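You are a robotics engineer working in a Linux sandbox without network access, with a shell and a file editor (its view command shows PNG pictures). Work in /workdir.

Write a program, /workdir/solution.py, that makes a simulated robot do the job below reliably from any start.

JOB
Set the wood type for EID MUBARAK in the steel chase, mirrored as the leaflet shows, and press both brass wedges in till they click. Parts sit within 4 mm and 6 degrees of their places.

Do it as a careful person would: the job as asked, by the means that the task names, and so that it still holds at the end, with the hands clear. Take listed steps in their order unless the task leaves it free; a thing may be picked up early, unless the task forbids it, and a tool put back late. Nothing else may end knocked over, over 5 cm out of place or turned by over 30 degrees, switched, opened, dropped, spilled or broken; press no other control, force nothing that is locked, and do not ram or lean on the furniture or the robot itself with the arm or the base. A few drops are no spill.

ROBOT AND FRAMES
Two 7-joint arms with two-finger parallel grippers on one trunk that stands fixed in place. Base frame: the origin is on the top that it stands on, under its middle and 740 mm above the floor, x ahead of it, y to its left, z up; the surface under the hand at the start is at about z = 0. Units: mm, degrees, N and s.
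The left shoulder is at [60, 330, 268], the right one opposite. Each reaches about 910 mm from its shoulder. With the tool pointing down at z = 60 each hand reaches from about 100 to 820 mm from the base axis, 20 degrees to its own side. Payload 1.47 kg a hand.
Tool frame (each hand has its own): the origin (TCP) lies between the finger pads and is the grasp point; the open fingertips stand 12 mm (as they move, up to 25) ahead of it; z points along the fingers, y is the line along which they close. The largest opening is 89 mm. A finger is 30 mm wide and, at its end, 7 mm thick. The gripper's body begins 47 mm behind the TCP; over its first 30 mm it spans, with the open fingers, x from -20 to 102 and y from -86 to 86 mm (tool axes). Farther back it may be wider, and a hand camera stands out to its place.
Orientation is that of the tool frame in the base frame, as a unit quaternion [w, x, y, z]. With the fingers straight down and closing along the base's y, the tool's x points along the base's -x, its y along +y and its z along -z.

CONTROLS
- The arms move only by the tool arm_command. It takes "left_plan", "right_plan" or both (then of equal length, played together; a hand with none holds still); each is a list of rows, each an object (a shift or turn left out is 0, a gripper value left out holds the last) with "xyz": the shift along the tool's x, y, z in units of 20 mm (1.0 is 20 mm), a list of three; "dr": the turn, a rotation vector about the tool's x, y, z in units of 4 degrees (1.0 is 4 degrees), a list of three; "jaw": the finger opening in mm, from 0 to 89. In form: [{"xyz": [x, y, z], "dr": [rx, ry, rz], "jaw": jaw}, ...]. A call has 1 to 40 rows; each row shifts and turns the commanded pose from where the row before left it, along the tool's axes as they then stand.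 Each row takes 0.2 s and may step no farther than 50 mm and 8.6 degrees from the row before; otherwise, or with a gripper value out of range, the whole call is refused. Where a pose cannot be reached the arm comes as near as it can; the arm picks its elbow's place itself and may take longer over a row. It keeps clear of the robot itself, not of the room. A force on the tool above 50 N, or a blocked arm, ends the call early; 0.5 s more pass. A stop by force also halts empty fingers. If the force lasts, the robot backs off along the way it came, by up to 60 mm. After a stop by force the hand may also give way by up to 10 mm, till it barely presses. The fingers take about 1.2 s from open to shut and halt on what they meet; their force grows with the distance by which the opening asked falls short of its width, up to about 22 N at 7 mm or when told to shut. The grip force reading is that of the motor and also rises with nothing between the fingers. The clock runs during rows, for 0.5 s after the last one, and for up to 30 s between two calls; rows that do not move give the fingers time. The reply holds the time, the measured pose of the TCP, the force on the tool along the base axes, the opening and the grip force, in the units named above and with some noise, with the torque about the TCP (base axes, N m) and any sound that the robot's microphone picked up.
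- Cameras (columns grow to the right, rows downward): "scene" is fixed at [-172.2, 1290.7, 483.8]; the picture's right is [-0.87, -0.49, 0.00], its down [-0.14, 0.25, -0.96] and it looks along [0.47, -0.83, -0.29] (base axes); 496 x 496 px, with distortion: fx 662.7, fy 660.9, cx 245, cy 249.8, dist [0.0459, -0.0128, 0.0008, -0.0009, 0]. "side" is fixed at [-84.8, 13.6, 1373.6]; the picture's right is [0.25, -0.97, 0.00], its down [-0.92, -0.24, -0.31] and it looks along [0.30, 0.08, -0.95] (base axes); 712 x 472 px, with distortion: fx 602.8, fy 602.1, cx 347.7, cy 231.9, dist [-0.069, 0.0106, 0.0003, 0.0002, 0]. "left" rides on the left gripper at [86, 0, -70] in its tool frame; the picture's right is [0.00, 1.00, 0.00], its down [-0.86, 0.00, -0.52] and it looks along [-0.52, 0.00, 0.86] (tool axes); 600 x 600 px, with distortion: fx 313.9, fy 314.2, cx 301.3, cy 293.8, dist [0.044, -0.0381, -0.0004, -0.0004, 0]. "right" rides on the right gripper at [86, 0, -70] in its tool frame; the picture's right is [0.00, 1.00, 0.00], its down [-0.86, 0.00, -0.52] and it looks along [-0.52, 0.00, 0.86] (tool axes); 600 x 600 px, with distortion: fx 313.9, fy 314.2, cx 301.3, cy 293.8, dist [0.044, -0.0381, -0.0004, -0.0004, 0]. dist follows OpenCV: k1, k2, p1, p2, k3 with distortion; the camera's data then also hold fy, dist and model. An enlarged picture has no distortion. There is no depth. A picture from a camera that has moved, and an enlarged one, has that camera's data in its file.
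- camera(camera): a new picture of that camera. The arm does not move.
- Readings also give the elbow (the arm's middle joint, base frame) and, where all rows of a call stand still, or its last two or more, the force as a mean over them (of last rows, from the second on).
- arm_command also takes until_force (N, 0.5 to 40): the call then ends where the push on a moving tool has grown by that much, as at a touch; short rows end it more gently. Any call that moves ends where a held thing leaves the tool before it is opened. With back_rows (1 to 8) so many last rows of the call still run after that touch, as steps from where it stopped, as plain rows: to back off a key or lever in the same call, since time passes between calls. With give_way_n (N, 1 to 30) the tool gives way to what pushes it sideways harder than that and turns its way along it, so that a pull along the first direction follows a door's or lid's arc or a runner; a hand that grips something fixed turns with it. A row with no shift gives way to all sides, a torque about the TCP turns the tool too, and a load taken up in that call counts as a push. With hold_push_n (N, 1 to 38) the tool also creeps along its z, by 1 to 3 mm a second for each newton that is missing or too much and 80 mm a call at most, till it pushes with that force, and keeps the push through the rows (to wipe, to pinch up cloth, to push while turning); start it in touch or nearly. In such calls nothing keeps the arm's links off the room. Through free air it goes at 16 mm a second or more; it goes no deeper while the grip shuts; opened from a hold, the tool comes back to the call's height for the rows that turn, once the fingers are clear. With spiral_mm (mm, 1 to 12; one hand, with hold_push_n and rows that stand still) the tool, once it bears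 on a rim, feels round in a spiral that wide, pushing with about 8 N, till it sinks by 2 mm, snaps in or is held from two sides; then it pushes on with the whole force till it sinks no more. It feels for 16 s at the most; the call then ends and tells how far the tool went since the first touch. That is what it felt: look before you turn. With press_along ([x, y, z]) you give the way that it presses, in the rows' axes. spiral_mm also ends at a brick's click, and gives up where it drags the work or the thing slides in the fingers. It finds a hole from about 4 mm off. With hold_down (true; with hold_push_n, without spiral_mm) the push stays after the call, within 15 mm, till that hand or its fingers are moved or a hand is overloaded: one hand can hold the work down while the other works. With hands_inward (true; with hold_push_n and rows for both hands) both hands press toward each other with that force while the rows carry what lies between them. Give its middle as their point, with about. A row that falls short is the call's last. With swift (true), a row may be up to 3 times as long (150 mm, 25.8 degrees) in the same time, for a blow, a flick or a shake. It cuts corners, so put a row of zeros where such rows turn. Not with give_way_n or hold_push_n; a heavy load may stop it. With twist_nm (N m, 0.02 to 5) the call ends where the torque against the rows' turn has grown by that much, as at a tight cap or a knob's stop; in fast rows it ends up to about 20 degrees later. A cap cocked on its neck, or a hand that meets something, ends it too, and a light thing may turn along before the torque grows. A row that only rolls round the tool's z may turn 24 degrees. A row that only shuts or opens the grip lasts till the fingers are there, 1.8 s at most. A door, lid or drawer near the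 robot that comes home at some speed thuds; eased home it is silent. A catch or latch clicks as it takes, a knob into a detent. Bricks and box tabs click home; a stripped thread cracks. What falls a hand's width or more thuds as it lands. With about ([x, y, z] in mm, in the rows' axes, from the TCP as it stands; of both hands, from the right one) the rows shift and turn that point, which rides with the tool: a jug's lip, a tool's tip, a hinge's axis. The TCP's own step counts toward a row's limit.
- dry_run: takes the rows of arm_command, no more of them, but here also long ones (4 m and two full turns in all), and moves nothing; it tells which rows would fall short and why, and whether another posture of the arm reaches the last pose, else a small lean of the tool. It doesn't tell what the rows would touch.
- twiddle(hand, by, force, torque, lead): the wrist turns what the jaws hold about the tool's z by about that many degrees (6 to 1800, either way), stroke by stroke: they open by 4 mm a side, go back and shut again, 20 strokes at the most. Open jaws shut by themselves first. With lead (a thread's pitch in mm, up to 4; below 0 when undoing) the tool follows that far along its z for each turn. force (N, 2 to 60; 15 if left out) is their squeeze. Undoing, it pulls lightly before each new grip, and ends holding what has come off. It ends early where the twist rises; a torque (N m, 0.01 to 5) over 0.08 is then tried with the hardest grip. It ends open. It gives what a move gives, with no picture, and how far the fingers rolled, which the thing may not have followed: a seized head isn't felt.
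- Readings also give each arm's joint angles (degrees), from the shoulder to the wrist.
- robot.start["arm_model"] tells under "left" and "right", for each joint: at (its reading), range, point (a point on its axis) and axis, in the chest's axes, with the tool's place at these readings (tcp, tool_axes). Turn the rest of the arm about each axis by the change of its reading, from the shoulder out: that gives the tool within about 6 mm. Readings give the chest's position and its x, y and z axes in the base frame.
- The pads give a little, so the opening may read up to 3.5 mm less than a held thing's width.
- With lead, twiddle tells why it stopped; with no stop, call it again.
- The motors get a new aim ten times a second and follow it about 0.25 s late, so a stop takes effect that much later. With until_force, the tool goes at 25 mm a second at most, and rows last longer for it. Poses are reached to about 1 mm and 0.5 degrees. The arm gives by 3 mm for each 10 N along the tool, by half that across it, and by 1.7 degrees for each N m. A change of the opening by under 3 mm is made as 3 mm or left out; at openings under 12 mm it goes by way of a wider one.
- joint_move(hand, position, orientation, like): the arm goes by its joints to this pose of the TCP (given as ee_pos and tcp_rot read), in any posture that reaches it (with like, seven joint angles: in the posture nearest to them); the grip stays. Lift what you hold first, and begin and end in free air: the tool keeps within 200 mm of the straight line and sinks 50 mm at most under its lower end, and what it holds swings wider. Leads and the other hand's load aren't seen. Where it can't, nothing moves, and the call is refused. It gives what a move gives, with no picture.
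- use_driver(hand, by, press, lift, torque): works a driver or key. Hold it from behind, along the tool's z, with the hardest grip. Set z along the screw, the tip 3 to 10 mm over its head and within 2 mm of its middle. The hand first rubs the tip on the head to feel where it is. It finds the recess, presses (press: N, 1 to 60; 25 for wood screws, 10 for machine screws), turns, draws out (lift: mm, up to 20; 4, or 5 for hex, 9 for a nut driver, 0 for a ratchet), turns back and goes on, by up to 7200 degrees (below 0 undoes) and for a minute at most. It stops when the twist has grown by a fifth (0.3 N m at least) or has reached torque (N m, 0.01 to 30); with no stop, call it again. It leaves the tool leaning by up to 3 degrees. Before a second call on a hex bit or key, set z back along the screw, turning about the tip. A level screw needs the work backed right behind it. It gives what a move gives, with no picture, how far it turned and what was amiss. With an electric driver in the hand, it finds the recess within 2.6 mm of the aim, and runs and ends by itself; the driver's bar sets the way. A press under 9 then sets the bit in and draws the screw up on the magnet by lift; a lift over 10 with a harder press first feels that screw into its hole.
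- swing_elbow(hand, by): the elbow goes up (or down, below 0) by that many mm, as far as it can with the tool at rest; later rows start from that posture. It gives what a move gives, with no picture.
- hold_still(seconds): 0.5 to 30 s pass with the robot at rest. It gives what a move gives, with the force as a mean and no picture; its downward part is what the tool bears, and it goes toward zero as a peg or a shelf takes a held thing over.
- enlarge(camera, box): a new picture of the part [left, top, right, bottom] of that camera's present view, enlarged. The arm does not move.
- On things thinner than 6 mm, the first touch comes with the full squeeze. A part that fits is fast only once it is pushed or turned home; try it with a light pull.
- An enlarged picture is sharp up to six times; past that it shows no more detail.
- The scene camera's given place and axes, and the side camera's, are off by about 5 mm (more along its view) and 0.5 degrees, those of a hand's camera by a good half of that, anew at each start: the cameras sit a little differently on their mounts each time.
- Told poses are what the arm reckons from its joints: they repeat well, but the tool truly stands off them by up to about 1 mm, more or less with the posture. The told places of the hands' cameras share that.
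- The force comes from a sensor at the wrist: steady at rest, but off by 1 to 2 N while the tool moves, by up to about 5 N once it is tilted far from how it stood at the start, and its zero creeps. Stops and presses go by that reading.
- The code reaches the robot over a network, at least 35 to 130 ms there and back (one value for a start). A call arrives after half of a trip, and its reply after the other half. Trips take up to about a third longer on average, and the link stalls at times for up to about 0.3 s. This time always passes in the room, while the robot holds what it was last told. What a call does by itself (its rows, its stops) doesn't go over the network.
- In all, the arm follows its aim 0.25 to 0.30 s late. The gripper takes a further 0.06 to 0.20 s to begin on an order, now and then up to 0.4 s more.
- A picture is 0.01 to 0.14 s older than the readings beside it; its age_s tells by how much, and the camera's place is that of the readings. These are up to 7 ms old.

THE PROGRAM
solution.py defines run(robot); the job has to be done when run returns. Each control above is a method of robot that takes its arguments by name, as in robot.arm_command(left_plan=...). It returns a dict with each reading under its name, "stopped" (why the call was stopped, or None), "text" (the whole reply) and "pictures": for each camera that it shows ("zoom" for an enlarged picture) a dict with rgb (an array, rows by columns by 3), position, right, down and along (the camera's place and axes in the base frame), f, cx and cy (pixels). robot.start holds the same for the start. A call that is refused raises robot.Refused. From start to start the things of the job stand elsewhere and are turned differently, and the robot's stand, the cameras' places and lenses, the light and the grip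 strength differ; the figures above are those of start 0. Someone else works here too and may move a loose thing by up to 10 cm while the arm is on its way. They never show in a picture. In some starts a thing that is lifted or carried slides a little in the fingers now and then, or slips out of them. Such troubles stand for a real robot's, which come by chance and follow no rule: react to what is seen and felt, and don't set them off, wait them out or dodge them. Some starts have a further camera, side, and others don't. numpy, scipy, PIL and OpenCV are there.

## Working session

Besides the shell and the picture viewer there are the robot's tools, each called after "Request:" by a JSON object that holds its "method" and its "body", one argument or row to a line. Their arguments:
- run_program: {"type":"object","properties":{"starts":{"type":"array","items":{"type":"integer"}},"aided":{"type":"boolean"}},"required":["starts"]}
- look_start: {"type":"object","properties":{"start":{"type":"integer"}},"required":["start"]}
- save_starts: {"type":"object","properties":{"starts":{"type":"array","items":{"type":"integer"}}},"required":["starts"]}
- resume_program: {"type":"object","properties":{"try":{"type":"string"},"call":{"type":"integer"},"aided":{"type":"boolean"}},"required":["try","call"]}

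Start 0 reads:
t: 0.0
left_ee_pos: [354.6, 297.3, 347.8]
left_tcp_rot: [0.0, 0.0, 1.0, 0.0]
left_contact_force: [0.0, 0.0, 0.0]
left_torque: [0.0, 0.0, 0.0]
left_opening: 88.8
left_gripper_force: 0.0
left_joint angles: [72.0, -52.8, -38.2, 126.3, -29.9, 98.4, -138.3]
left_elbow: [27.1, 538.0, 477.9]
right_ee_pos: [462.0, -27.1, 338.4]
right_tcp_rot: [0.0, 0.0, 1.0, 0.0]
right_contact_force: [0.0, 0.0, 0.0]
right_torque: [0.0, 0.0, 0.0]
right_opening: 88.8
right_gripper_force: 0.0
right_joint angles: [24.5, 5.1, 13.3, 92.9, -1.2, 82.2, -142.1]
right_elbow: [125.0, -287.1, 554.9]
chest position: [-0.1, -0.0, 268.0]
chest axes: [[1.0, 0.0, 0.0], [0.0, 1.0, 0.0], [0.0, 0.0, 1.0]]
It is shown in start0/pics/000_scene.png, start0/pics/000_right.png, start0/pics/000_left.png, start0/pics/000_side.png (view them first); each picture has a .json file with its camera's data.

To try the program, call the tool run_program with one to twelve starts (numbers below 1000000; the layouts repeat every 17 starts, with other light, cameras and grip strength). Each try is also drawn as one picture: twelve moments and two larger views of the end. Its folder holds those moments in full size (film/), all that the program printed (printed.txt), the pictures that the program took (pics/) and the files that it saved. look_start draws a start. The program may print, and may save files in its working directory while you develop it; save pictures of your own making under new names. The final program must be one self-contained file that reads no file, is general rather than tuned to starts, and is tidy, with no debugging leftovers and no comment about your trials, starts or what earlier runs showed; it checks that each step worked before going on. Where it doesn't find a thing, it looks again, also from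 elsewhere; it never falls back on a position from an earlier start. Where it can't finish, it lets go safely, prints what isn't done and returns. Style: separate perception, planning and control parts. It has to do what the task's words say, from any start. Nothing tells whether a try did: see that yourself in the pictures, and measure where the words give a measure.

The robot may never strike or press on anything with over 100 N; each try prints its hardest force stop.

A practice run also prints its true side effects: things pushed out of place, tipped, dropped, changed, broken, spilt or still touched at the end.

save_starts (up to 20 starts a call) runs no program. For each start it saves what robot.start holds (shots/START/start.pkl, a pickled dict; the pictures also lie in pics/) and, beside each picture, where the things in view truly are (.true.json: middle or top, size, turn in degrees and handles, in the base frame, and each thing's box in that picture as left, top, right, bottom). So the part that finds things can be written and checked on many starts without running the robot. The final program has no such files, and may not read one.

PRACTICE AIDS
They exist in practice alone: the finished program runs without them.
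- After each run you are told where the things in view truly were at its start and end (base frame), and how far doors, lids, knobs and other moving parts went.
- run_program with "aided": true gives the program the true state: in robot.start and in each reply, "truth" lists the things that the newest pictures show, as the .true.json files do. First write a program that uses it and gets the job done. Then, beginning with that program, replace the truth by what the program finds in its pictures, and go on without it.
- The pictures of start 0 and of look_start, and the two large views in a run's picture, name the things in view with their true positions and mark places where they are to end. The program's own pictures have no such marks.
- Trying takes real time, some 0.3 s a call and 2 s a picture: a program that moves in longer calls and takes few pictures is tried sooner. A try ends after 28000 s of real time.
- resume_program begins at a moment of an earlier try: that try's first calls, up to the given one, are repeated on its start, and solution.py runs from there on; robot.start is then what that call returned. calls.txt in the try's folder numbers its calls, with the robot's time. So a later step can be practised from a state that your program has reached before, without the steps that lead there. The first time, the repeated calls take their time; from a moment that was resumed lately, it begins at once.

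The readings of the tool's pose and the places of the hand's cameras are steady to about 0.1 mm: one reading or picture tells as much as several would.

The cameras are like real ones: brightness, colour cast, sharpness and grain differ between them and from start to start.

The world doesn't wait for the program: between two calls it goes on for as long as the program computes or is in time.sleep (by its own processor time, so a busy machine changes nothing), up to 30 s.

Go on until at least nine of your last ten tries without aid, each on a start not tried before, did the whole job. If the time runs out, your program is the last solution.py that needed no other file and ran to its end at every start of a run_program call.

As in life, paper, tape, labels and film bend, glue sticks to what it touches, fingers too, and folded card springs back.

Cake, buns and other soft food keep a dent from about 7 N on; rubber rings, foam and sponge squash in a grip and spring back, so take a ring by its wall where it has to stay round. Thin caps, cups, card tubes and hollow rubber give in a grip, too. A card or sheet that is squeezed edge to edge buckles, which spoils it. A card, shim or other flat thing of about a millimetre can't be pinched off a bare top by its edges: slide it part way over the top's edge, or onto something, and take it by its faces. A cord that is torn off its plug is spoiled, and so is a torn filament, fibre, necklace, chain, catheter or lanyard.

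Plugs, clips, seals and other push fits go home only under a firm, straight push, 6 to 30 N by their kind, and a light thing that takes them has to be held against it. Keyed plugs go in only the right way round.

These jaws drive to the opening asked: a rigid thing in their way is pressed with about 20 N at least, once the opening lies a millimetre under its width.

```bash
cd /workdir; ls -laR . | head -60; for f in start0/pics/*.json; do echo $f; cat $f; echo; done; nproc; free -g; python3 -c "import cv2, numpy, scipy; print(cv2.__version__, numpy.__version__, scipy.__version__)"
```

```text
.:
total 16
drwxr-xr-x  4 agent agent 4096 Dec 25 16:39 .
drwxr-xr-x 22 root  root  4096 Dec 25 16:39 ..
drwxr-xr-x  2 agent agent 4096 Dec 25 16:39 pics
drwxr-xr-x  3 agent agent 4096 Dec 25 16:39 start0

./pics:
total 8
drwxr-xr-x 2 agent agent 4096 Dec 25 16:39 .
drwxr-xr-x 4 agent agent 4096 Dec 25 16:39 ..

./start0:
total 12
drwxr-xr-x 3 agent agent 4096 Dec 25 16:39 .
drwxr-xr-x 4 agent agent 4096 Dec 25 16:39 ..
drwxr-xr-x 2 agent agent 4096 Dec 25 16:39 pics

./start0/pics:
total 1680
drwxr-xr-x 2 agent agent   4096 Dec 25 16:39 .
drwxr-xr-x 3 agent agent   4096 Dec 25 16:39 ..
-rw-r--r-- 1 agent agent    272 Jan  1  1970 000_left.json
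-rw-r--r-- 1 agent agent 450932 Jan  1  1970 000_left.png
-rw-r--r-- 1 agent agent    272 Jan  1  1970 000_right.json
-rw-r--r-- 1 agent agent 424979 Jan  1  1970 000_right.png
-rw-r--r-- 1 agent agent    274 Jan  1  1970 000_scene.json
-rw-r--r-- 1 agent agent 348767 Jan  1  1970 000_scene.png
-rw-r--r-- 1 agent agent    269 Jan  1  1970 000_side.json
-rw-r--r-- 1 agent agent 459120 Jan  1  1970 000_side.png
start0/pics/000_left.json
{"position": [267.9, 298.4, 418.0], "right": [0.0008, 1.0, 0.0004], "down": [0.8552, -0.0008, 0.5183], "along": [0.5183, -0.0001, -0.8552], "f": 313.9, "cx": 301.3, "cy": 293.8, "fy": 314.2, "dist": [0.044, -0.0381, -0.0004, -0.0004, 0], "model": "radial", "age_s": 0.041}
start0/pics/000_right.json
{"position": [375.6, -26.8, 408.0], "right": [0.0004, 1.0, 0.0001], "down": [0.8554, -0.0004, 0.5179], "along": [0.5179, -0.0002, -0.8554], "f": 313.9, "cx": 301.3, "cy": 293.8, "fy": 314.2, "dist": [0.044, -0.0381, -0.0004, -0.0004, 0], "model": "radial", "age_s": 0.039}
start0/pics/000_scene.json
{"position": [-172.2, 1290.7, 483.8], "right": [-0.8719, -0.4898, 0.0], "down": [-0.141, 0.2509, -0.9577], "along": [0.469, -0.835, -0.2878], "f": 662.7, "cx": 245.0, "cy": 249.8, "fy": 660.9, "dist": [0.0459, -0.0128, 0.0008, -0.0009, 0], "model": "radial", "age_s": 0.034}
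start0/pics/000_side.json
{"position": [-84.8, 13.6, 1373.6], "right": [0.2537, -0.9673, 0.0], "down": [-0.9209, -0.2416, -0.306], "along": [0.296, 0.0776, -0.952], "f": 602.8, "cx": 347.7, "cy": 231.9, "fy": 602.1, "dist": [-0.069, 0.0106, 0.0003, 0.0002, 0], "model": "radial", "age_s": 0.031}
2
               total        used        free      shared  buff/cache   available
Mem:               3           0           3           0           0           3
Swap:              0           0           0
4.12.0 2.3.5 1.16.1
```

View /workdir/start0/pics/000_scene.png

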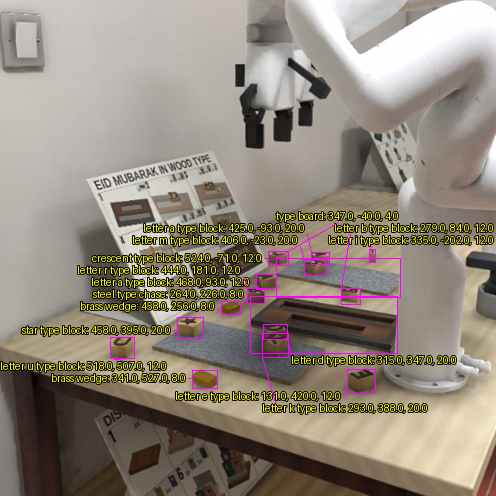

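View /workdir/start0/pics/000_right.png

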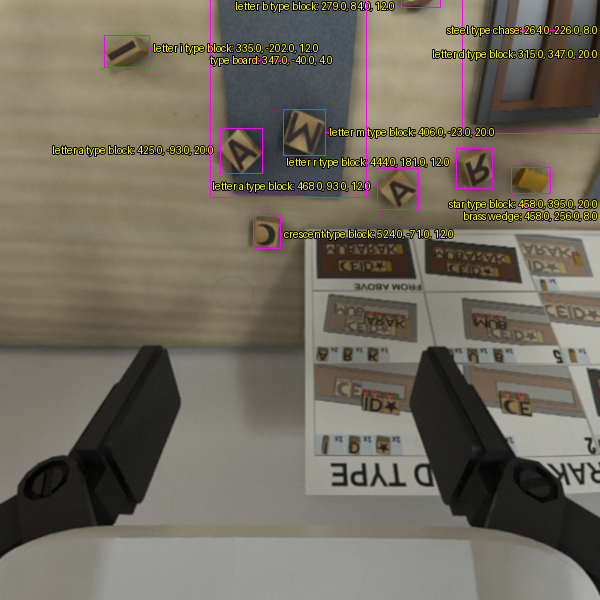

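View /workdir/start0/pics/000_left.png

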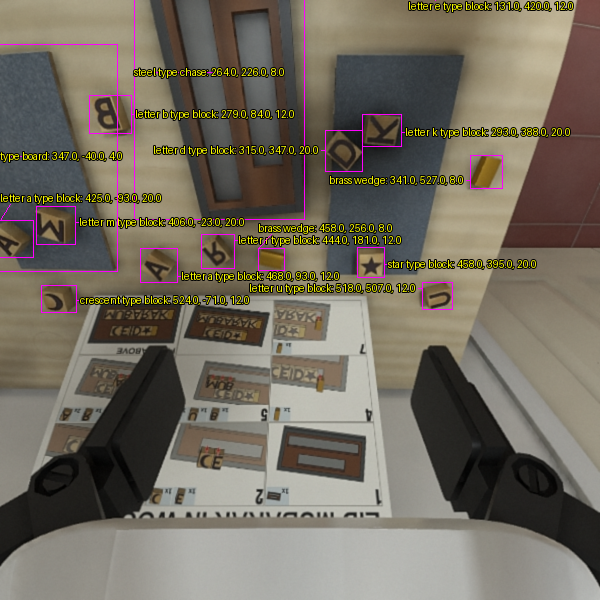

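View /workdir/start0/pics/000_side.png

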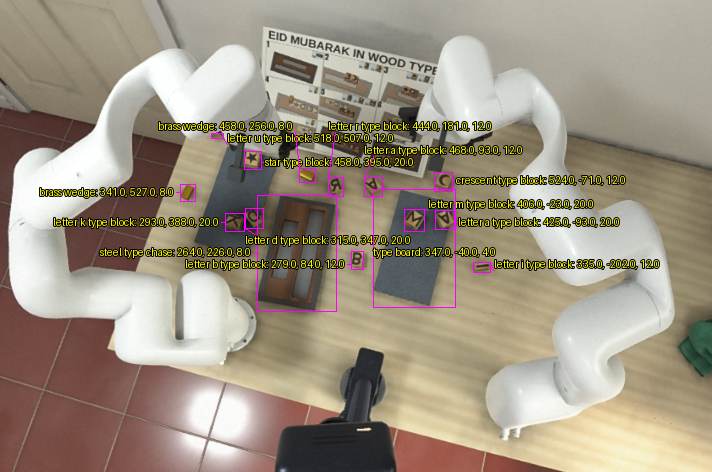

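Request:
{"method": "save_starts", "body": {
  "starts": [0,1,2,3,4,5,6,7,8,9,10,11,12,13,14,15,16]
}}

```text
shots/0: start.pkl, pics/000_scene.true.json, pics/000_right.true.json, pics/000_left.true.json, pics/000_side.true.json
shots/1: start.pkl, pics/000_scene.true.json, pics/000_right.true.json, pics/000_left.true.json, pics/000_side.true.json
shots/2: start.pkl, pics/000_scene.true.json, pics/000_right.true.json, pics/000_left.true.json, pics/000_side.true.json
shots/3: start.pkl, pics/000_scene.true.json, pics/000_right.true.json, pics/000_left.true.json, pics/000_side.true.json
shots/4: start.pkl, pics/000_scene.true.json, pics/000_right.true.json, pics/000_left.true.json, pics/000_side.true.json
shots/5: start.pkl, pics/000_scene.true.json, pics/000_right.true.json, pics/000_left.true.json, pics/000_side.true.json
shots/6: start.pkl, pics/000_scene.true.json, pics/000_right.true.json, pics/000_left.true.json, pics/000_side.true.json
shots/7: start.pkl, pics/000_scene.true.json, pics/000_right.true.json, pics/000_left.true.json, pics/000_side.true.json
shots/8: start.pkl, pics/000_scene.true.json, pics/000_right.true.json, pics/000_left.true.json, pics/000_side.true.json
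shots/9: start.pkl, pics/000_scene.true.json, pics/000_right.true.json, pics/000_left.true.json, pics/000_side.true.json
shots/10: start.pkl, pics/000_scene.true.json, pics/000_right.true.json, pics/000_left.true.json, pics/000_side.true.json
shots/11: start.pkl, pics/000_scene.true.json, pics/000_right.true.json, pics/000_left.true.json, pics/000_side.true.json
shots/12: start.pkl, pics/000_scene.true.json, pics/000_right.true.json, pics/000_left.true.json, pics/000_side.true.json
shots/13: start.pkl, pics/000_scene.true.json, pics/000_right.true.json, pics/000_left.true.json, pics/000_side.true.json
shots/14: start.pkl, pics/000_scene.true.json, pics/000_right.true.json, pics/000_left.true.json, pics/000_side.true.json
shots/15: start.pkl, pics/000_scene.true.json, pics/000_right.true.json, pics/000_left.true.json, pics/000_side.true.json
shots/16: start.pkl, pics/000_scene.true.json, pics/000_right.true.json, pics/000_left.true.json, pics/000_side.true.json
```

```bash
cd /workdir; ls shots/0 shots/0/pics; cat shots/0/pics/000_side.true.json; echo; python3 -c "
import pickle
d=pickle.load(open('shots/0/start.pkl','rb'))
for k,v in d.items():
    if k=='pictures':
        for c,p in v.items(): print(c,{a:(b.shape if a=='rgb' else b) for a,b in p.items()})
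    else: print(k,':',v)
"
```

```text
shots/0:
pics
start.pkl

shots/0/pics:
000_left.json
000_left.png
000_left.true.json
000_right.json
000_right.png
000_right.true.json
000_scene.json
000_scene.png
000_scene.true.json
000_side.json
000_side.png
000_side.true.json
{"time_s": 0.0, "things": [{"name": "steel type chase", "centre": [264.0, 226.0, 8.0], "size": [260.0, 136.0, 15.0], "yaw": 4.0, "tilt": 0, "foot_top_z": [0.0, 15.0], "box": [257, 195, 336, 311]}, {"name": "crescent type block", "centre": [524.0, -71.0, 12.0], "size": [31.0, 34.0, 23.0], "yaw": 82.0, "tilt": 0, "foot_top_z": [0.0, 23.0], "box": [434, 172, 452, 191]}, {"name": "letter e type block", "centre": [131.0, 420.0, 12.0], "size": [22.0, 34.0, 23.0], "yaw": 150.0, "tilt": 0, "foot_top_z": [0.0, 23.0]}, {"name": "letter i type block", "centre": [335.0, -202.0, 12.0], "size": [13.0, 34.0, 23.0], "yaw": 22.0, "tilt": 0, "foot_top_z": [0.0, 23.0], "box": [473, 262, 490, 272]}, {"name": "letter d type block", "centre": [315.0, 347.0, 20.0], "size": [26.0, 34.0, 23.0], "yaw": -38.0, "tilt": 0, "foot_top_z": [8.0, 31.0], "box": [245, 208, 263, 228]}, {"name": "star type block", "centre": [458.0, 395.0, 20.0], "size": [33.0, 34.0, 23.0], "yaw": 93.0, "tilt": 0, "foot_top_z": [8.0, 31.0], "box": [244, 151, 261, 169]}, {"name": "letter m type block", "centre": [406.0, -23.0, 20.0], "size": [35.0, 34.0, 23.0], "yaw": -110.0, "tilt": 0, "foot_top_z": [8.0, 31.0], "box": [404, 209, 424, 231]}, {"name": "letter u type block", "centre": [518.0, 507.0, 12.0], "size": [28.0, 34.0, 23.0], "yaw": -161.0, "tilt": 0, "foot_top_z": [0.0, 23.0], "box": [211, 133, 223, 138]}, {"name": "letter b type block", "centre": [279.0, 84.0, 12.0], "size": [24.0, 34.0, 23.0], "yaw": 96.0, "tilt": 0, "foot_top_z": [0.0, 23.0], "box": [351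, 251, 363, 269]}, {"name": "letter a type block", "centre": [468.0, 93.0, 12.0], "size": [30.0, 34.0, 23.0], "yaw": 140.0, "tilt": 0, "foot_top_z": [0.0, 23.0], "box": [364, 177, 382, 196]}, {"name": "letter r type block", "centre": [444.0, 181.0, 12.0], "size": [25.0, 34.0, 23.0], "yaw": -58.0, "tilt": 0, "foot_top_z": [0.0, 23.0], "box": [328, 177, 343, 196]}, {"name": "letter a type block", "centre": [425.0, -93.0, 20.0], "size": [30.0, 34.0, 23.0], "yaw": 131.0, "tilt": 0, "foot_top_z": [8.0, 31.0], "box": [435, 210, 454, 229]}, {"name": "letter k type block", "centre": [293.0, 388.0, 20.0], "size": [28.0, 34.0, 23.0], "yaw": -5.0, "tilt": 0, "foot_top_z": [8.0, 31.0], "box": [225, 213, 244, 231]}, {"name": "brass wedge", "centre": [341.0, 527.0, 8.0], "size": [15.0, 34.0, 21.0], "yaw": 80.0, "tilt": 90, "foot_top_z": [0.0, 15.0], "box": [180, 184, 195, 201]}, {"name": "brass wedge", "centre": [458.0, 256.0, 8.0], "size": [15.0, 34.0, 21.0], "yaw": 166.0, "tilt": 90, "foot_top_z": [0.0, 15.0], "box": [299, 168, 315, 182]}, {"name": "type board", "centre": [347.0, -40.0, 4.0], "size": [135.0, 260.0, 8.0], "yaw": -91.0, "tilt": 0, "foot_top_z": [0.0, 8.0], "box": [373, 189, 455, 307]}]}
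stopped : None
text : t: 0.0
left_ee_pos: [354.6, 297.3, 347.8]
left_tcp_rot: [0.0, 0.0, 1.0, 0.0]
left_contact_force: [0.0, 0.0, 0.0]
left_torque: [0.0, 0.0, 0.0]
left_opening: 88.8
left_gripper_force: 0.0
left_joint angles: [72.0, -52.8, -38.2, 126.3, -29.9, 98.4, -138.3]
left_elbow: [27.1, 538.0, 477.9]
right_ee_pos: [462.0, -27.1, 338.4]
right_tcp_rot: [0.0, 0.0, 1.0, 0.0]
right_contact_force: [0.0, 0.0, 0.0]
right_torque: [0.0, 0.0, 0.0]
right_opening: 88.8
right_gripper_force: 0.0
right_joint angles: [24.5, 5.1, 13.3, 92.9, -1.2, 82.2, -142.1]
right_elbow: [125.0, -287.1, 554.9]
chest position: [-0.1, -0.0, 268.0]
chest axes: [[1.0, 0.0, 0.0], [0.0, 1.0, 0.0], [0.0, 0.0, 1.0]]
t : 0.0
left_ee_pos : [354.6, 297.3, 347.8]
left_tcp_rot : [0.0, 0.0, 1.0, 0.0]
left_contact_force : [0.0, 0.0, 0.0]
left_torque : [0.0, 0.0, 0.0]
left_opening : 88.8
left_gripper_force : 0.0
left_joint angles : [72.0, -52.8, -38.2, 126.3, -29.9, 98.4, -138.3]
left_elbow : [27.1, 538.0, 477.9]
right_ee_pos : [462.0, -27.1, 338.4]
right_tcp_rot : [0.0, 0.0, 1.0, 0.0]
right_contact_force : [0.0, 0.0, 0.0]
right_torque : [0.0, 0.0, 0.0]
right_opening : 88.8
right_gripper_force : 0.0
right_joint angles : [24.5, 5.1, 13.3, 92.9, -1.2, 82.2, -142.1]
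right_elbow : [125.0, -287.1, 554.9]
chest position : [-0.1, -0.0, 268.0]
chest axes : [[1.0, 0.0, 0.0], [0.0, 1.0, 0.0], [0.0, 0.0, 1.0]]
scene {'position': array([-172.2, 1290.7,  483.8]), 'right': array([-0.8719, -0.4898,  0.    ]), 'down': array([-0.141 ,  0.2509, -0.9577]), 'along': array([ 0.469 , -0.835 , -0.2878]), 'f': 662.7, 'cx': 245.0, 'cy': 249.8, 'fy': 660.9, 'dist': array([ 0.0459, -0.0128,  0.0008, -0.0009,  0.    ]), 'model': 'radial', 'age_s': 0.034, 'rgb': (496, 496, 3)}
right {'position': array([375.6, -26.8, 408. ]), 'right': array([4.e-04, 1.e+00, 1.e-04]), 'down': array([ 8.554e-01, -4.000e-04,  5.179e-01]), 'along': array([ 5.179e-01, -2.000e-04, -8.554e-01]), 'f': 313.9, 'cx': 301.3, 'cy': 293.8, 'fy': 314.2, 'dist': array([ 0.044 , -0.0381, -0.0004, -0.0004,  0.    ]), 'model': 'radial', 'age_s': 0.039, 'rgb': (600, 600, 3)}
left {'position': array([267.9, 298.4, 418. ]), 'right': array([8.e-04, 1.e+00, 4.e-04]), 'down': array([ 8.552e-01, -8.000e-04,  5.183e-01]), 'along': array([ 5.183e-01, -1.000e-04, -8.552e-01]), 'f': 313.9, 'cx': 301.3, 'cy': 293.8, 'fy': 314.2, 'dist': array([ 0.044 , -0.0381, -0.0004, -0.0004,  0.    ]), 'model': 'radial', 'age_s': 0.041, 'rgb': (600, 600, 3)}
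side {'position': array([ -84.8,   13.6, 1373.6]), 'right': array([ 0.2537, -0.9673,  0.    ]), 'down': array([-0.9209, -0.2416, -0.306 ]), 'along': array([ 0.296 ,  0.0776, -0.952 ]), 'f': 602.8, 'cx': 347.7, 'cy': 231.9, 'fy': 602.1, 'dist': array([-0.069 ,  0.0106,  0.0003,  0.0002,  0.    ]), 'model': 'radial', 'age_s': 0.031, 'rgb': (472, 712, 3)}
arm_model : {'left': {'at': [72.0, -52.76, -38.24, 126.27, -29.87, 98.37, -138.28], 'range': [[-175.0, 175.0], [-116.0, 118.0], [-175.0, 175.0], [-3.0, 181.0], [-175.0, 175.0], [-95.0, 178.0], [-175.0, 175.0]], 'point': [[60.0, 330.0, 0.0], [60.0, 330.0, 0.0], [-12.1, 551.8, 177.4], [26.5, 538.1, 210.2], [297.9, 348.1, 326.7], [297.9, 348.1, 326.7], [354.6, 297.5, 229.7]], 'axis': [[0.0, 0.0, -1.0], [0.951, 0.3091, 0.0], [0.246, -0.7571, -0.6052], [0.6311, 0.599, -0.4928], [-0.7386, 0.6581, -0.146], [0.6653, 0.7466, -0.0002], [-0.0002, 0.0004, 1.0]], 'slides': [False, False, False, False, False, False, False], 'tcp': [354.7, 297.4, 79.9], 'tool_axes': [[-1.0, -0.0003, -0.0002], [-0.0003, 1.0, -0.0004], [0.0002, -0.0004, -1.0]]}, 'right': {'at': [24.49, 5.09, 13.29, 92.88, -1.19, 82.2, -142.13], 'range': [[-175.0, 175.0], [-116.0, 118.0], [-175.0, 175.0], [-3.0, 181.0], [-175.0, 175.0], [-95.0, 178.0], [-175.0, 175.0]], 'point': [[60.0, -330.0, 0.0], [60.0, -330.0, 0.0], [83.6, -319.2, 291.9], [125.0, -287.2, 287.4], [402.0, -73.5, 317.5], [402.0, -73.5, 317.5], [462.0, -26.9, 220.4]], 'axis': [[0.0, 0.0, 1.0], [-0.4145, 0.9101, 0.0], [0.0807, 0.0367, 0.9961], [-0.6118, 0.7908, 0.0204], [0.7818, 0.6084, -0.1362], [-0.6142, 0.7892, -0.0002], [-0.0003, -0.0005, -1.0]], 'slides': [False, False, False, False, False, False, False], 'tcp': [461.9, -27.0, 70.6], 'tool_axes': [[-1.0, -0.0004, 0.0003], [-0.0004, 1.0, -0.0004], [-0.0003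, -0.0005, -1.0]]}}
```

```bash
cd /workdir; cat > lib_dev.py <<'E'
import pickle, json, glob, numpy as np, cv2
def load(s): return pickle.load(open(f'shots/{s}/start.pkl','rb'))
def truth(s):
    out=[]
    for f in sorted(glob.glob(f'shots/{s}/pics/*.true.json')):
        for t in json.load(open(f))['things']:
            if not any(o['name']==t['name'] and o['centre']==t['centre'] for o in out): out.append(t)
    return out
E
python3 -c "
from lib_dev import *
for s in range(17):
    d=load(s)
    print('---',s,list(d['pictures']),d['left_ee_pos'],d['left_tcp_rot'],d['right_ee_pos'],d['right_tcp_rot'],d['chest position'], d['arm_model']['left']['point'][0],d['arm_model']['right']['point'][0])
    for t in truth(s):
        if s<3 or 'type block' not in t['name']: print('   ',t['name'],t['centre'],t['size'],t['yaw'],t['tilt'],t['foot_top_z'], {k:v for k,v in t.items() if k not in ('name','centre','size','yaw','tilt','foot_top_z','box')})
"

```

```text
--- 0 ['scene', 'right', 'left', 'side'] [354.6, 297.3, 347.8] [0.0, 0.0, 1.0, 0.0] [462.0, -27.1, 338.4] [0.0, 0.0, 1.0, 0.0] [-0.1, -0.0, 268.0] [60.0, 330.0, 0.0] [60.0, -330.0, 0.0]
    steel type chase [264.0, 226.0, 8.0] [260.0, 136.0, 15.0] 4.0 0 [0.0, 15.0] {}
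    crescent type block [524.0, -71.0, 12.0] [31.0, 34.0, 23.0] 82.0 0 [0.0, 23.0] {}
    letter e type block [131.0, 420.0, 12.0] [22.0, 34.0, 23.0] 150.0 0 [0.0, 23.0] {}
    letter i type block [335.0, -202.0, 12.0] [13.0, 34.0, 23.0] 22.0 0 [0.0, 23.0] {}
    letter d type block [315.0, 347.0, 20.0] [26.0, 34.0, 23.0] -38.0 0 [8.0, 31.0] {}
    star type block [458.0, 395.0, 20.0] [33.0, 34.0, 23.0] 93.0 0 [8.0, 31.0] {}
    letter m type block [406.0, -23.0, 20.0] [35.0, 34.0, 23.0] -110.0 0 [8.0, 31.0] {}
    letter u type block [518.0, 507.0, 12.0] [28.0, 34.0, 23.0] -161.0 0 [0.0, 23.0] {}
    letter b type block [279.0, 84.0, 12.0] [24.0, 34.0, 23.0] 96.0 0 [0.0, 23.0] {}
    letter a type block [468.0, 93.0, 12.0] [30.0, 34.0, 23.0] 140.0 0 [0.0, 23.0] {}
    letter r type block [444.0, 181.0, 12.0] [25.0, 34.0, 23.0] -58.0 0 [0.0, 23.0] {}
    letter a type block [425.0, -93.0, 20.0] [30.0, 34.0, 23.0] 131.0 0 [8.0, 31.0] {}
    letter k type block [293.0, 388.0, 20.0] [28.0, 34.0, 23.0] -5.0 0 [8.0, 31.0] {}
    brass wedge [341.0, 527.0, 8.0] [15.0, 34.0, 21.0] 80.0 90 [0.0, 15.0] {}
    brass wedge [458.0, 256.0, 8.0] [15.0, 34.0, 21.0] 166.0 90 [0.0, 15.0] {}
    type board [347.0, -40.0, 4.0] [135.0, 260.0, 8.0] -91.0 0 [0.0, 8.0] {}
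--- 1 ['scene', 'right', 'left', 'side'] [444.7, 128.4, 263.1] [0.0, 0.0, 1.0, 0.0] [416.5, -202.0, 301.0] [0.001, 0.0, 1.0, 0.0] [0.0, 0.1, 268.2] [60.0, 330.0, 0.0] [60.0, -330.0, 0.0]
    steel type chase [329.0, 98.0, 8.0] [260.0, 136.0, 15.0] -92.0 0 [0.0, 15.0] {}
    crescent type block [458.0, -8.0, 12.0] [31.0, 34.0, 23.0] 17.0 0 [0.0, 23.0] {}
    letter e type block [473.0, 420.0, 16.0] [22.0, 34.0, 23.0] 123.0 14 [0.0, 32.0] {}
    letter i type block [435.0, 181.0, 12.0] [13.0, 34.0, 23.0] 121.0 0 [0.0, 23.0] {}
    letter d type block [193.0, 173.0, 12.0] [26.0, 34.0, 23.0] -97.0 0 [0.0, 23.0] {}
    star type block [116.0, 138.0, 12.0] [33.0, 34.0, 23.0] 154.0 0 [0.0, 23.0] {}
    letter m type block [338.0, -266.0, 12.0] [35.0, 34.0, 23.0] -129.0 0 [0.0, 23.0] {}
    letter u type block [396.0, 333.0, 20.0] [28.0, 34.0, 23.0] 173.0 0 [8.0, 31.0] {}
    letter b type block [527.0, -170.0, 12.0] [24.0, 34.0, 23.0] 78.0 0 [0.0, 23.0] {}
    letter a type block [244.0, -181.0, 20.0] [30.0, 34.0, 23.0] 93.0 0 [8.0, 31.0] {}
    letter r type block [262.0, 421.0, 20.0] [25.0, 34.0, 23.0] 118.0 0 [8.0, 31.0] {}
    letter a type block [455.0, 81.0, 12.0] [30.0, 34.0, 23.0] -115.0 0 [0.0, 23.0] {}
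    letter k type block [201.0, -8.0, 12.0] [28.0, 34.0, 23.0] 123.0 0 [0.0, 23.0] {}
    brass wedge [434.0, 278.0, 16.0] [15.0, 34.0, 21.0] 65.0 90 [8.0, 23.0] {}
    brass wedge [492.0, 196.0, 8.0] [15.0, 34.0, 21.0] 19.0 90 [0.0, 15.0] {}
    type leaflet [619.0, 90.0, 133.0] [420.0, 193.0, 265.0] -90.0 0 [0.0, 265.0] {}
--- 2 ['scene', 'right', 'left', 'side'] [357.8, 159.6, 336.8] [-0.001, -0.001, 1.0, 0.001] [425.4, -182.2, 278.2] [0.0, 0.0, 1.0, 0.0] [-0.0, 0.1, 268.0] [60.0, 330.0, 0.0] [60.0, -330.0, 0.0]
    steel type chase [379.0, -12.0, 8.0] [260.0, 136.0, 15.0] -103.0 0 [0.0, 15.0] {}
    crescent type block [170.0, -296.0, 12.0] [31.0, 34.0, 23.0] -76.0 0 [0.0, 23.0] {}
    letter e type block [330.0, 194.0, 20.0] [22.0, 34.0, 23.0] -152.0 0 [8.0, 31.0] {}
    letter i type block [179.0, -78.0, 12.0] [13.0, 34.0, 23.0] -151.0 0 [0.0, 23.0] {}
    letter d type block [179.0, 144.0, 12.0] [26.0, 34.0, 23.0] -167.0 0 [0.0, 23.0] {}
    star type block [513.0, 326.0, 12.0] [33.0, 34.0, 23.0] 72.0 0 [0.0, 23.0] {}
    letter m type block [222.0, 21.0, 12.0] [35.0, 34.0, 23.0] 71.0 0 [0.0, 23.0] {}
    letter u type block [148.0, 254.0, 12.0] [28.0, 34.0, 23.0] -50.0 0 [0.0, 23.0] {}
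    letter b type block [241.0, -39.0, 12.0] [24.0, 34.0, 23.0] 68.0 0 [0.0, 23.0] {}
    letter a type block [495.0, -264.0, 16.0] [30.0, 34.0, 23.0] -29.0 14 [0.0, 33.0] {}
    letter r type block [565.0, 249.0, 12.0] [25.0, 34.0, 23.0] -156.0 0 [0.0, 23.0] {}
    letter a type block [126.0, -19.0, 12.0] [30.0, 34.0, 23.0] -42.0 0 [0.0, 23.0] {}
    letter k type block [463.0, 253.0, 20.0] [28.0, 34.0, 23.0] 109.0 0 [8.0, 31.0] {}
    brass wedge [227.0, 242.0, 16.0] [15.0, 34.0, 21.0] -51.0 90 [8.0, 23.0] {}
    brass wedge [273.0, -310.0, 16.0] [15.0, 34.0, 21.0] 166.0 90 [8.0, 23.0] {}
    type board [350.0, -253.0, 4.0] [135.0, 260.0, 8.0] -87.0 0 [0.0, 8.0] {}
--- 3 ['scene', 'right', 'left', 'side'] [449.6, 107.8, 266.7] [0.0, 0.0, 1.0, 0.0] [472.5, -341.6, 241.5] [-0.001, -0.001, 1.0, -0.001] [0.2, 0.0, 268.1] [60.0, 330.0, 0.0] [60.0, -330.0, 0.0]
    steel type chase [330.0, 1.0, 8.0] [260.0, 136.0, 15.0] -88.0 0 [0.0, 15.0] {}
    brass wedge [212.0, -62.0, 8.0] [15.0, 34.0, 21.0] 21.0 90 [0.0, 15.0] {}
    brass wedge [459.0, -53.0, 8.0] [15.0, 34.0, 21.0] -93.0 90 [0.0, 15.0] {}
    type leaflet [619.0, -10.0, 133.0] [420.0, 193.0, 265.0] -90.0 0 [0.0, 265.0] {}
--- 4 ['scene', 'right', 'left', 'side'] [456.5, 72.7, 267.8] [-0.004, -0.003, 1.0, 0.0] [362.9, -286.1, 344.3] [0.001, -0.002, 1.0, -0.001] [0.1, -0.0, 268.1] [60.0, 330.0, 0.0] [60.0, -330.0, 0.0]
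    steel type chase [345.0, -10.0, 8.0] [260.0, 136.0, 15.0] -90.0 0 [0.0, 15.0] {}
    brass wedge [184.0, 116.0, 8.0] [15.0, 34.0, 21.0] 114.0 90 [0.0, 15.0] {}
    brass wedge [392.0, -297.0, 16.0] [15.0, 34.0, 21.0] -99.0 90 [8.0, 23.0] {}
    type leaflet [615.0, -13.0, 133.0] [420.0, 193.0, 265.0] -90.0 0 [0.0, 265.0] {}
--- 5 ['scene', 'right', 'left', 'side'] [353.6, 298.8, 334.1] [0.0, 0.0, 1.0, 0.0] [382.9, -83.5, 322.5] [0.0, 0.001, 1.0, -0.001] [-0.1, 0.1, 268.1] [60.0, 330.0, 0.0] [60.0, -330.0, 0.0]
    steel type chase [199.0, 143.0, 8.0] [260.0, 136.0, 15.0] -88.0 0 [0.0, 15.0] {}
    brass wedge [303.0, 492.0, 8.0] [15.0, 34.0, 21.0] 160.0 90 [0.0, 15.0] {}
    brass wedge [328.0, 34.0, 8.0] [15.0, 34.0, 21.0] -168.0 90 [0.0, 15.0] {}
    type board [295.0, -88.0, 4.0] [135.0, 260.0, 8.0] -90.0 0 [0.0, 8.0] {}
--- 6 ['scene', 'right', 'left', 'side'] [431.5, 168.3, 259.5] [-0.002, -0.003, 1.0, 0.001] [411.9, -211.0, 276.7] [0.0, 0.0, 1.0, 0.0] [0.0, 0.1, 267.8] [60.0, 330.0, 0.0] [60.0, -330.0, 0.0]
    steel type chase [224.0, 65.0, 8.0] [260.0, 136.0, 15.0] 0.0 0 [0.0, 15.0] {}
    brass wedge [271.0, 187.0, 8.0] [15.0, 34.0, 21.0] 167.0 90 [0.0, 15.0] {}
    brass wedge [408.0, -9.0, 8.0] [15.0, 34.0, 21.0] 38.0 90 [0.0, 15.0] {}
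    type leaflet [616.0, 112.0, 133.0] [420.0, 193.0, 265.0] -89.0 0 [0.0, 265.0] {}
--- 7 ['scene', 'right', 'left', 'side'] [464.4, 217.5, 253.8] [0.0, 0.0, 1.0, 0.0] [441.0, -140.1, 290.4] [-0.001, 0.0, 1.0, -0.001] [-0.1, 0.2, 268.1] [60.0, 330.0, 0.0] [60.0, -330.0, 0.0]
    steel type chase [345.0, -10.0, 8.0] [260.0, 136.0, 15.0] -90.0 0 [0.0, 15.0] {}
    brass wedge [164.0, 242.0, 8.0] [15.0, 34.0, 21.0] 150.0 90 [0.0, 15.0] {}
    brass wedge [230.0, -75.0, 8.0] [15.0, 34.0, 21.0] 93.0 90 [0.0, 15.0] {}
    type board [377.0, 239.0, 4.0] [135.0, 260.0, 8.0] -90.0 0 [0.0, 8.0] {}
--- 8 ['scene', 'right', 'left', 'side'] [373.5, 520.5, 348.2] [0.0, 0.0, 1.0, 0.0] [462.4, 29.6, 288.2] [0.0, 0.001, 1.0, 0.0] [-0.1, -0.2, 268.1] [60.0, 330.0, 0.0] [60.0, -330.0, 0.0]
    steel type chase [417.0, 394.0, 8.0] [260.0, 136.0, 15.0] 140.0 0 [0.0, 15.0] {}
    brass wedge [755.0, 582.0, 10.0] [15.0, 34.0, 21.0] 38.0 180 [0.0, 21.0] {}
    brass wedge [554.0, 262.0, 8.0] [15.0, 34.0, 21.0] 74.0 90 [0.0, 15.0] {}
    type leaflet [713.0, 121.0, 133.0] [420.0, 193.0, 265.0] -135.0 0 [0.0, 265.0] {}
--- 9 ['scene', 'right', 'left', 'side'] [395.9, 239.5, 315.4] [0.0, -0.001, 1.0, 0.0] [434.3, -160.5, 249.6] [0.0, 0.0, 1.0, 0.0] [-0.1, 0.0, 267.9] [60.0, 330.0, 0.0] [60.0, -330.0, 0.0]
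    steel type chase [324.0, 94.0, 8.0] [260.0, 136.0, 15.0] -88.0 0 [0.0, 15.0] {}
    brass wedge [489.0, 315.0, 12.0] [15.0, 34.0, 21.0] 0.0 87 [0.0, 24.0] {}
    brass wedge [275.0, -71.0, 16.0] [15.0, 34.0, 21.0] -89.0 90 [8.0, 23.0] {}
    type board [309.0, -122.0, 4.0] [135.0, 260.0, 8.0] -90.0 0 [0.0, 8.0] {}
--- 10 ['scene', 'right', 'left', 'side'] [439.7, 144.0, 276.9] [0.0, 0.0, 1.0, 0.0] [403.3, -227.3, 270.6] [0.0, 0.0, 1.0, 0.0] [0.1, -0.0, 268.2] [60.0, 330.0, 0.0] [60.0, -330.0, 0.0]
    steel type chase [355.0, 2.0, 8.0] [260.0, 136.0, 15.0] -88.0 0 [0.0, 15.0] {}
    brass wedge [414.0, 298.0, 10.0] [15.0, 34.0, 21.0] 92.0 59 [-2.0, 21.0] {}
    brass wedge [401.0, -192.0, 16.0] [15.0, 34.0, 21.0] 43.0 90 [8.0, 23.0] {}
    type board [345.0, -238.0, 4.0] [135.0, 260.0, 8.0] -90.0 0 [0.0, 8.0] {}
--- 11 ['scene', 'right', 'left', 'side'] [384.0, 77.8, 337.1] [0.0, -0.001, 1.0, 0.0] [419.2, -330.4, 245.7] [0.0, -0.001, 1.0, 0.001] [-0.1, -0.2, 268.0] [60.0, 330.0, 0.0] [60.0, -330.0, 0.0]
    steel type chase [356.0, 0.0, 8.0] [260.0, 136.0, 15.0] -87.0 0 [0.0, 15.0] {}
    brass wedge [126.0, 157.0, 8.0] [15.0, 34.0, 21.0] 27.0 90 [0.0, 15.0] {}
    brass wedge [432.0, -170.0, 16.0] [15.0, 34.0, 21.0] 62.0 90 [8.0, 23.0] {}
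    type board [366.0, -231.0, 4.0] [135.0, 260.0, 8.0] -87.0 0 [0.0, 8.0] {}
--- 12 ['scene', 'right', 'left', 'side'] [274.3, 412.3, 290.0] [0.0, 0.0, 1.0, -0.001] [458.2, 66.4, 245.4] [0.0, 0.0, 1.0, 0.0] [-0.0, 0.1, 268.0] [60.0, 330.0, 0.0] [60.0, -330.0, 0.0]
    steel type chase [504.0, 412.0, 8.0] [260.0, 136.0, 15.0] -44.0 0 [0.0, 15.0] {}
    brass wedge [640.0, 662.0, 8.0] [15.0, 34.0, 21.0] 88.0 90 [0.0, 15.0] {}
    brass wedge [323.0, 220.0, 16.0] [15.0, 34.0, 21.0] 111.0 90 [8.0, 23.0] {}
    type board [377.0, 138.0, 4.0] [135.0, 260.0, 8.0] -139.0 0 [0.0, 8.0] {}
--- 13 ['scene', 'right', 'left', 'side'] [458.9, 445.0, 237.5] [0.0, -0.001, 1.0, -0.001] [462.4, 26.4, 334.6] [0.0, 0.0, 1.0, 0.001] [0.0, 0.2, 268.1] [60.0, 330.0, 0.0] [60.0, -330.0, 0.0]
    steel type chase [345.0, 190.0, 8.0] [260.0, 136.0, 15.0] -90.0 0 [0.0, 15.0] {}
    brass wedge [459.0, 227.0, 8.0] [15.0, 34.0, 21.0] 154.0 90 [0.0, 15.0] {}
    brass wedge [229.0, 105.0, 8.0] [15.0, 34.0, 21.0] 143.0 90 [0.0, 15.0] {}
    type board [341.0, 405.0, 4.0] [135.0, 260.0, 8.0] -90.0 0 [0.0, 8.0] {}
--- 14 ['scene', 'right', 'left', 'side'] [385.7, 255.7, 285.6] [0.001, -0.001, 1.0, -0.001] [386.1, -69.2, 325.7] [0.001, 0.001, 1.0, 0.001] [-0.1, -0.0, 267.9] [60.0, 330.0, 0.0] [60.0, -330.0, 0.0]
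    steel type chase [328.0, 182.0, 8.0] [260.0, 136.0, 15.0] -90.0 0 [0.0, 15.0] {}
    brass wedge [534.0, 442.0, 8.0] [15.0, 34.0, 21.0] 4.0 90 [0.0, 15.0] {}
    brass wedge [444.0, 91.0, 8.0] [15.0, 34.0, 21.0] -150.0 90 [0.0, 15.0] {}
    type leaflet [617.0, 193.0, 133.0] [420.0, 193.0, 265.0] -89.0 0 [0.0, 265.0] {}
--- 15 ['scene', 'right', 'left', 'side'] [128.4, 724.6, 348.0] [0.0, 0.0, 1.0, 0.0] [532.7, -14.6, 297.0] [0.001, 0.002, 1.0, -0.001] [0.2, 0.1, 267.9] [60.0, 330.0, 0.0] [60.0, -330.0, 0.0]
    steel type chase [344.0, 206.0, 8.0] [260.0, 136.0, 15.0] 2.0 0 [0.0, 15.0] {}
    brass wedge [307.0, 335.0, 10.0] [15.0, 34.0, 21.0] -113.0 53 [-2.0, 22.0] {}
    brass wedge [129.0, 54.0, 8.0] [15.0, 34.0, 21.0] -147.0 90 [0.0, 15.0] {}
    type leaflet [602.0, 218.0, 133.0] [420.0, 193.0, 265.0] -93.0 0 [0.0, 265.0] {}
--- 16 ['scene', 'right', 'left', 'side'] [375.5, 112.6, 323.2] [0.0, -0.001, 1.0, 0.001] [420.5, -193.5, 277.2] [0.0, 0.0, 1.0, 0.0] [0.1, 0.1, 268.0] [60.0, 330.0, 0.0] [60.0, -330.0, 0.0]
    steel type chase [367.0, 27.0, 8.0] [260.0, 136.0, 15.0] -179.0 0 [0.0, 15.0] {}
    brass wedge [479.0, 249.0, 15.0] [15.0, 34.0, 21.0] 0.0 100 [0.0, 29.0] {}
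    brass wedge [346.0, -298.0, 16.0] [15.0, 34.0, 21.0] 28.0 90 [8.0, 23.0] {}
    type board [354.0, -246.0, 4.0] [135.0, 260.0, 8.0] -84.0 0 [0.0, 8.0] {}
```

```bash
cd /workdir; python3 -c "
from lib_dev import *
for s in range(17):
    T=truth(s)
    print('---',s,len([t for t in T if 'block' in t['name']]))
    for t in T:
        if t['tilt'] not in (0,) and 'block' in t['name'] or (t['name']=='brass wedge' and t['tilt']!=90): print('   ',t['name'],t['centre'],t['size'],t['yaw'],t['tilt'],t['foot_top_z'])
import cv2
ims=[]
for s in range(17):
    d=load(s); im=cv2.cvtColor(d['pictures']['side']['rgb'],cv2.COLOR_RGB2BGR); im=cv2.resize(im,(660,440)); cv2.putText(im,str(s),(5,30),0,1,(0,255,255),2); ims.append(im)
ims.append(ims[0]*0)
cv2.imwrite('pics/sideA.png',np.vstack([np.hstack(ims[i*3:i*3+3]) for i in range(3)]))
cv2.imwrite('pics/sideB.png',np.vstack([np.hstack(ims[i*3:i*3+3]) for i in range(3,6)]))
"

```

```text
--- 0 12
--- 1 12
    letter e type block [473.0, 420.0, 16.0] [22.0, 34.0, 23.0] 123.0 14 [0.0, 32.0]
--- 2 12
    letter a type block [495.0, -264.0, 16.0] [30.0, 34.0, 23.0] -29.0 14 [0.0, 33.0]
--- 3 12
--- 4 12
    letter u type block [485.0, 177.0, 17.0] [28.0, 34.0, 23.0] 127.0 17 [0.0, 35.0]
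    letter a type block [262.0, -326.0, 16.0] [30.0, 34.0, 23.0] -123.0 19 [0.0, 31.0]
--- 5 12
    star type block [375.0, 444.0, 18.0] [33.0, 34.0, 23.0] 56.0 17 [0.0, 35.0]
--- 6 12
--- 7 12
    letter u type block [239.0, 216.0, 18.0] [28.0, 34.0, 23.0] 28.0 21 [0.0, 36.0]
--- 8 12
    brass wedge [755.0, 582.0, 10.0] [15.0, 34.0, 21.0] 38.0 180 [0.0, 21.0]
--- 9 12
    brass wedge [489.0, 315.0, 12.0] [15.0, 34.0, 21.0] 0.0 87 [0.0, 24.0]
--- 10 12
    brass wedge [414.0, 298.0, 10.0] [15.0, 34.0, 21.0] 92.0 59 [-2.0, 21.0]
--- 11 12
    star type block [230.0, 294.0, 18.0] [33.0, 34.0, 23.0] -20.0 18 [0.0, 35.0]
--- 12 12
--- 13 12
--- 14 12
    letter a type block [305.0, -126.0, 15.0] [30.0, 34.0, 23.0] -106.0 17 [0.0, 31.0]
--- 15 12
    letter a type block [489.0, -43.0, 16.0] [30.0, 34.0, 23.0] 6.0 20 [0.0, 32.0]
    letter r type block [412.0, 502.0, 16.0] [25.0, 34.0, 23.0] -15.0 17 [0.0, 32.0]
    brass wedge [307.0, 335.0, 10.0] [15.0, 34.0, 21.0] -113.0 53 [-2.0, 22.0]
--- 16 12
    letter d type block [486.0, 144.0, 15.0] [26.0, 34.0, 23.0] 162.0 22 [0.0, 31.0]
    star type block [364.0, 296.0, 17.0] [33.0, 34.0, 23.0] -179.0 20 [0.0, 33.0]
    letter b type block [219.0, -329.0, 15.0] [24.0, 34.0, 23.0] -159.0 23 [0.0, 31.0]
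    brass wedge [479.0, 249.0, 15.0] [15.0, 34.0, 21.0] 0.0 100 [0.0, 29.0]
```

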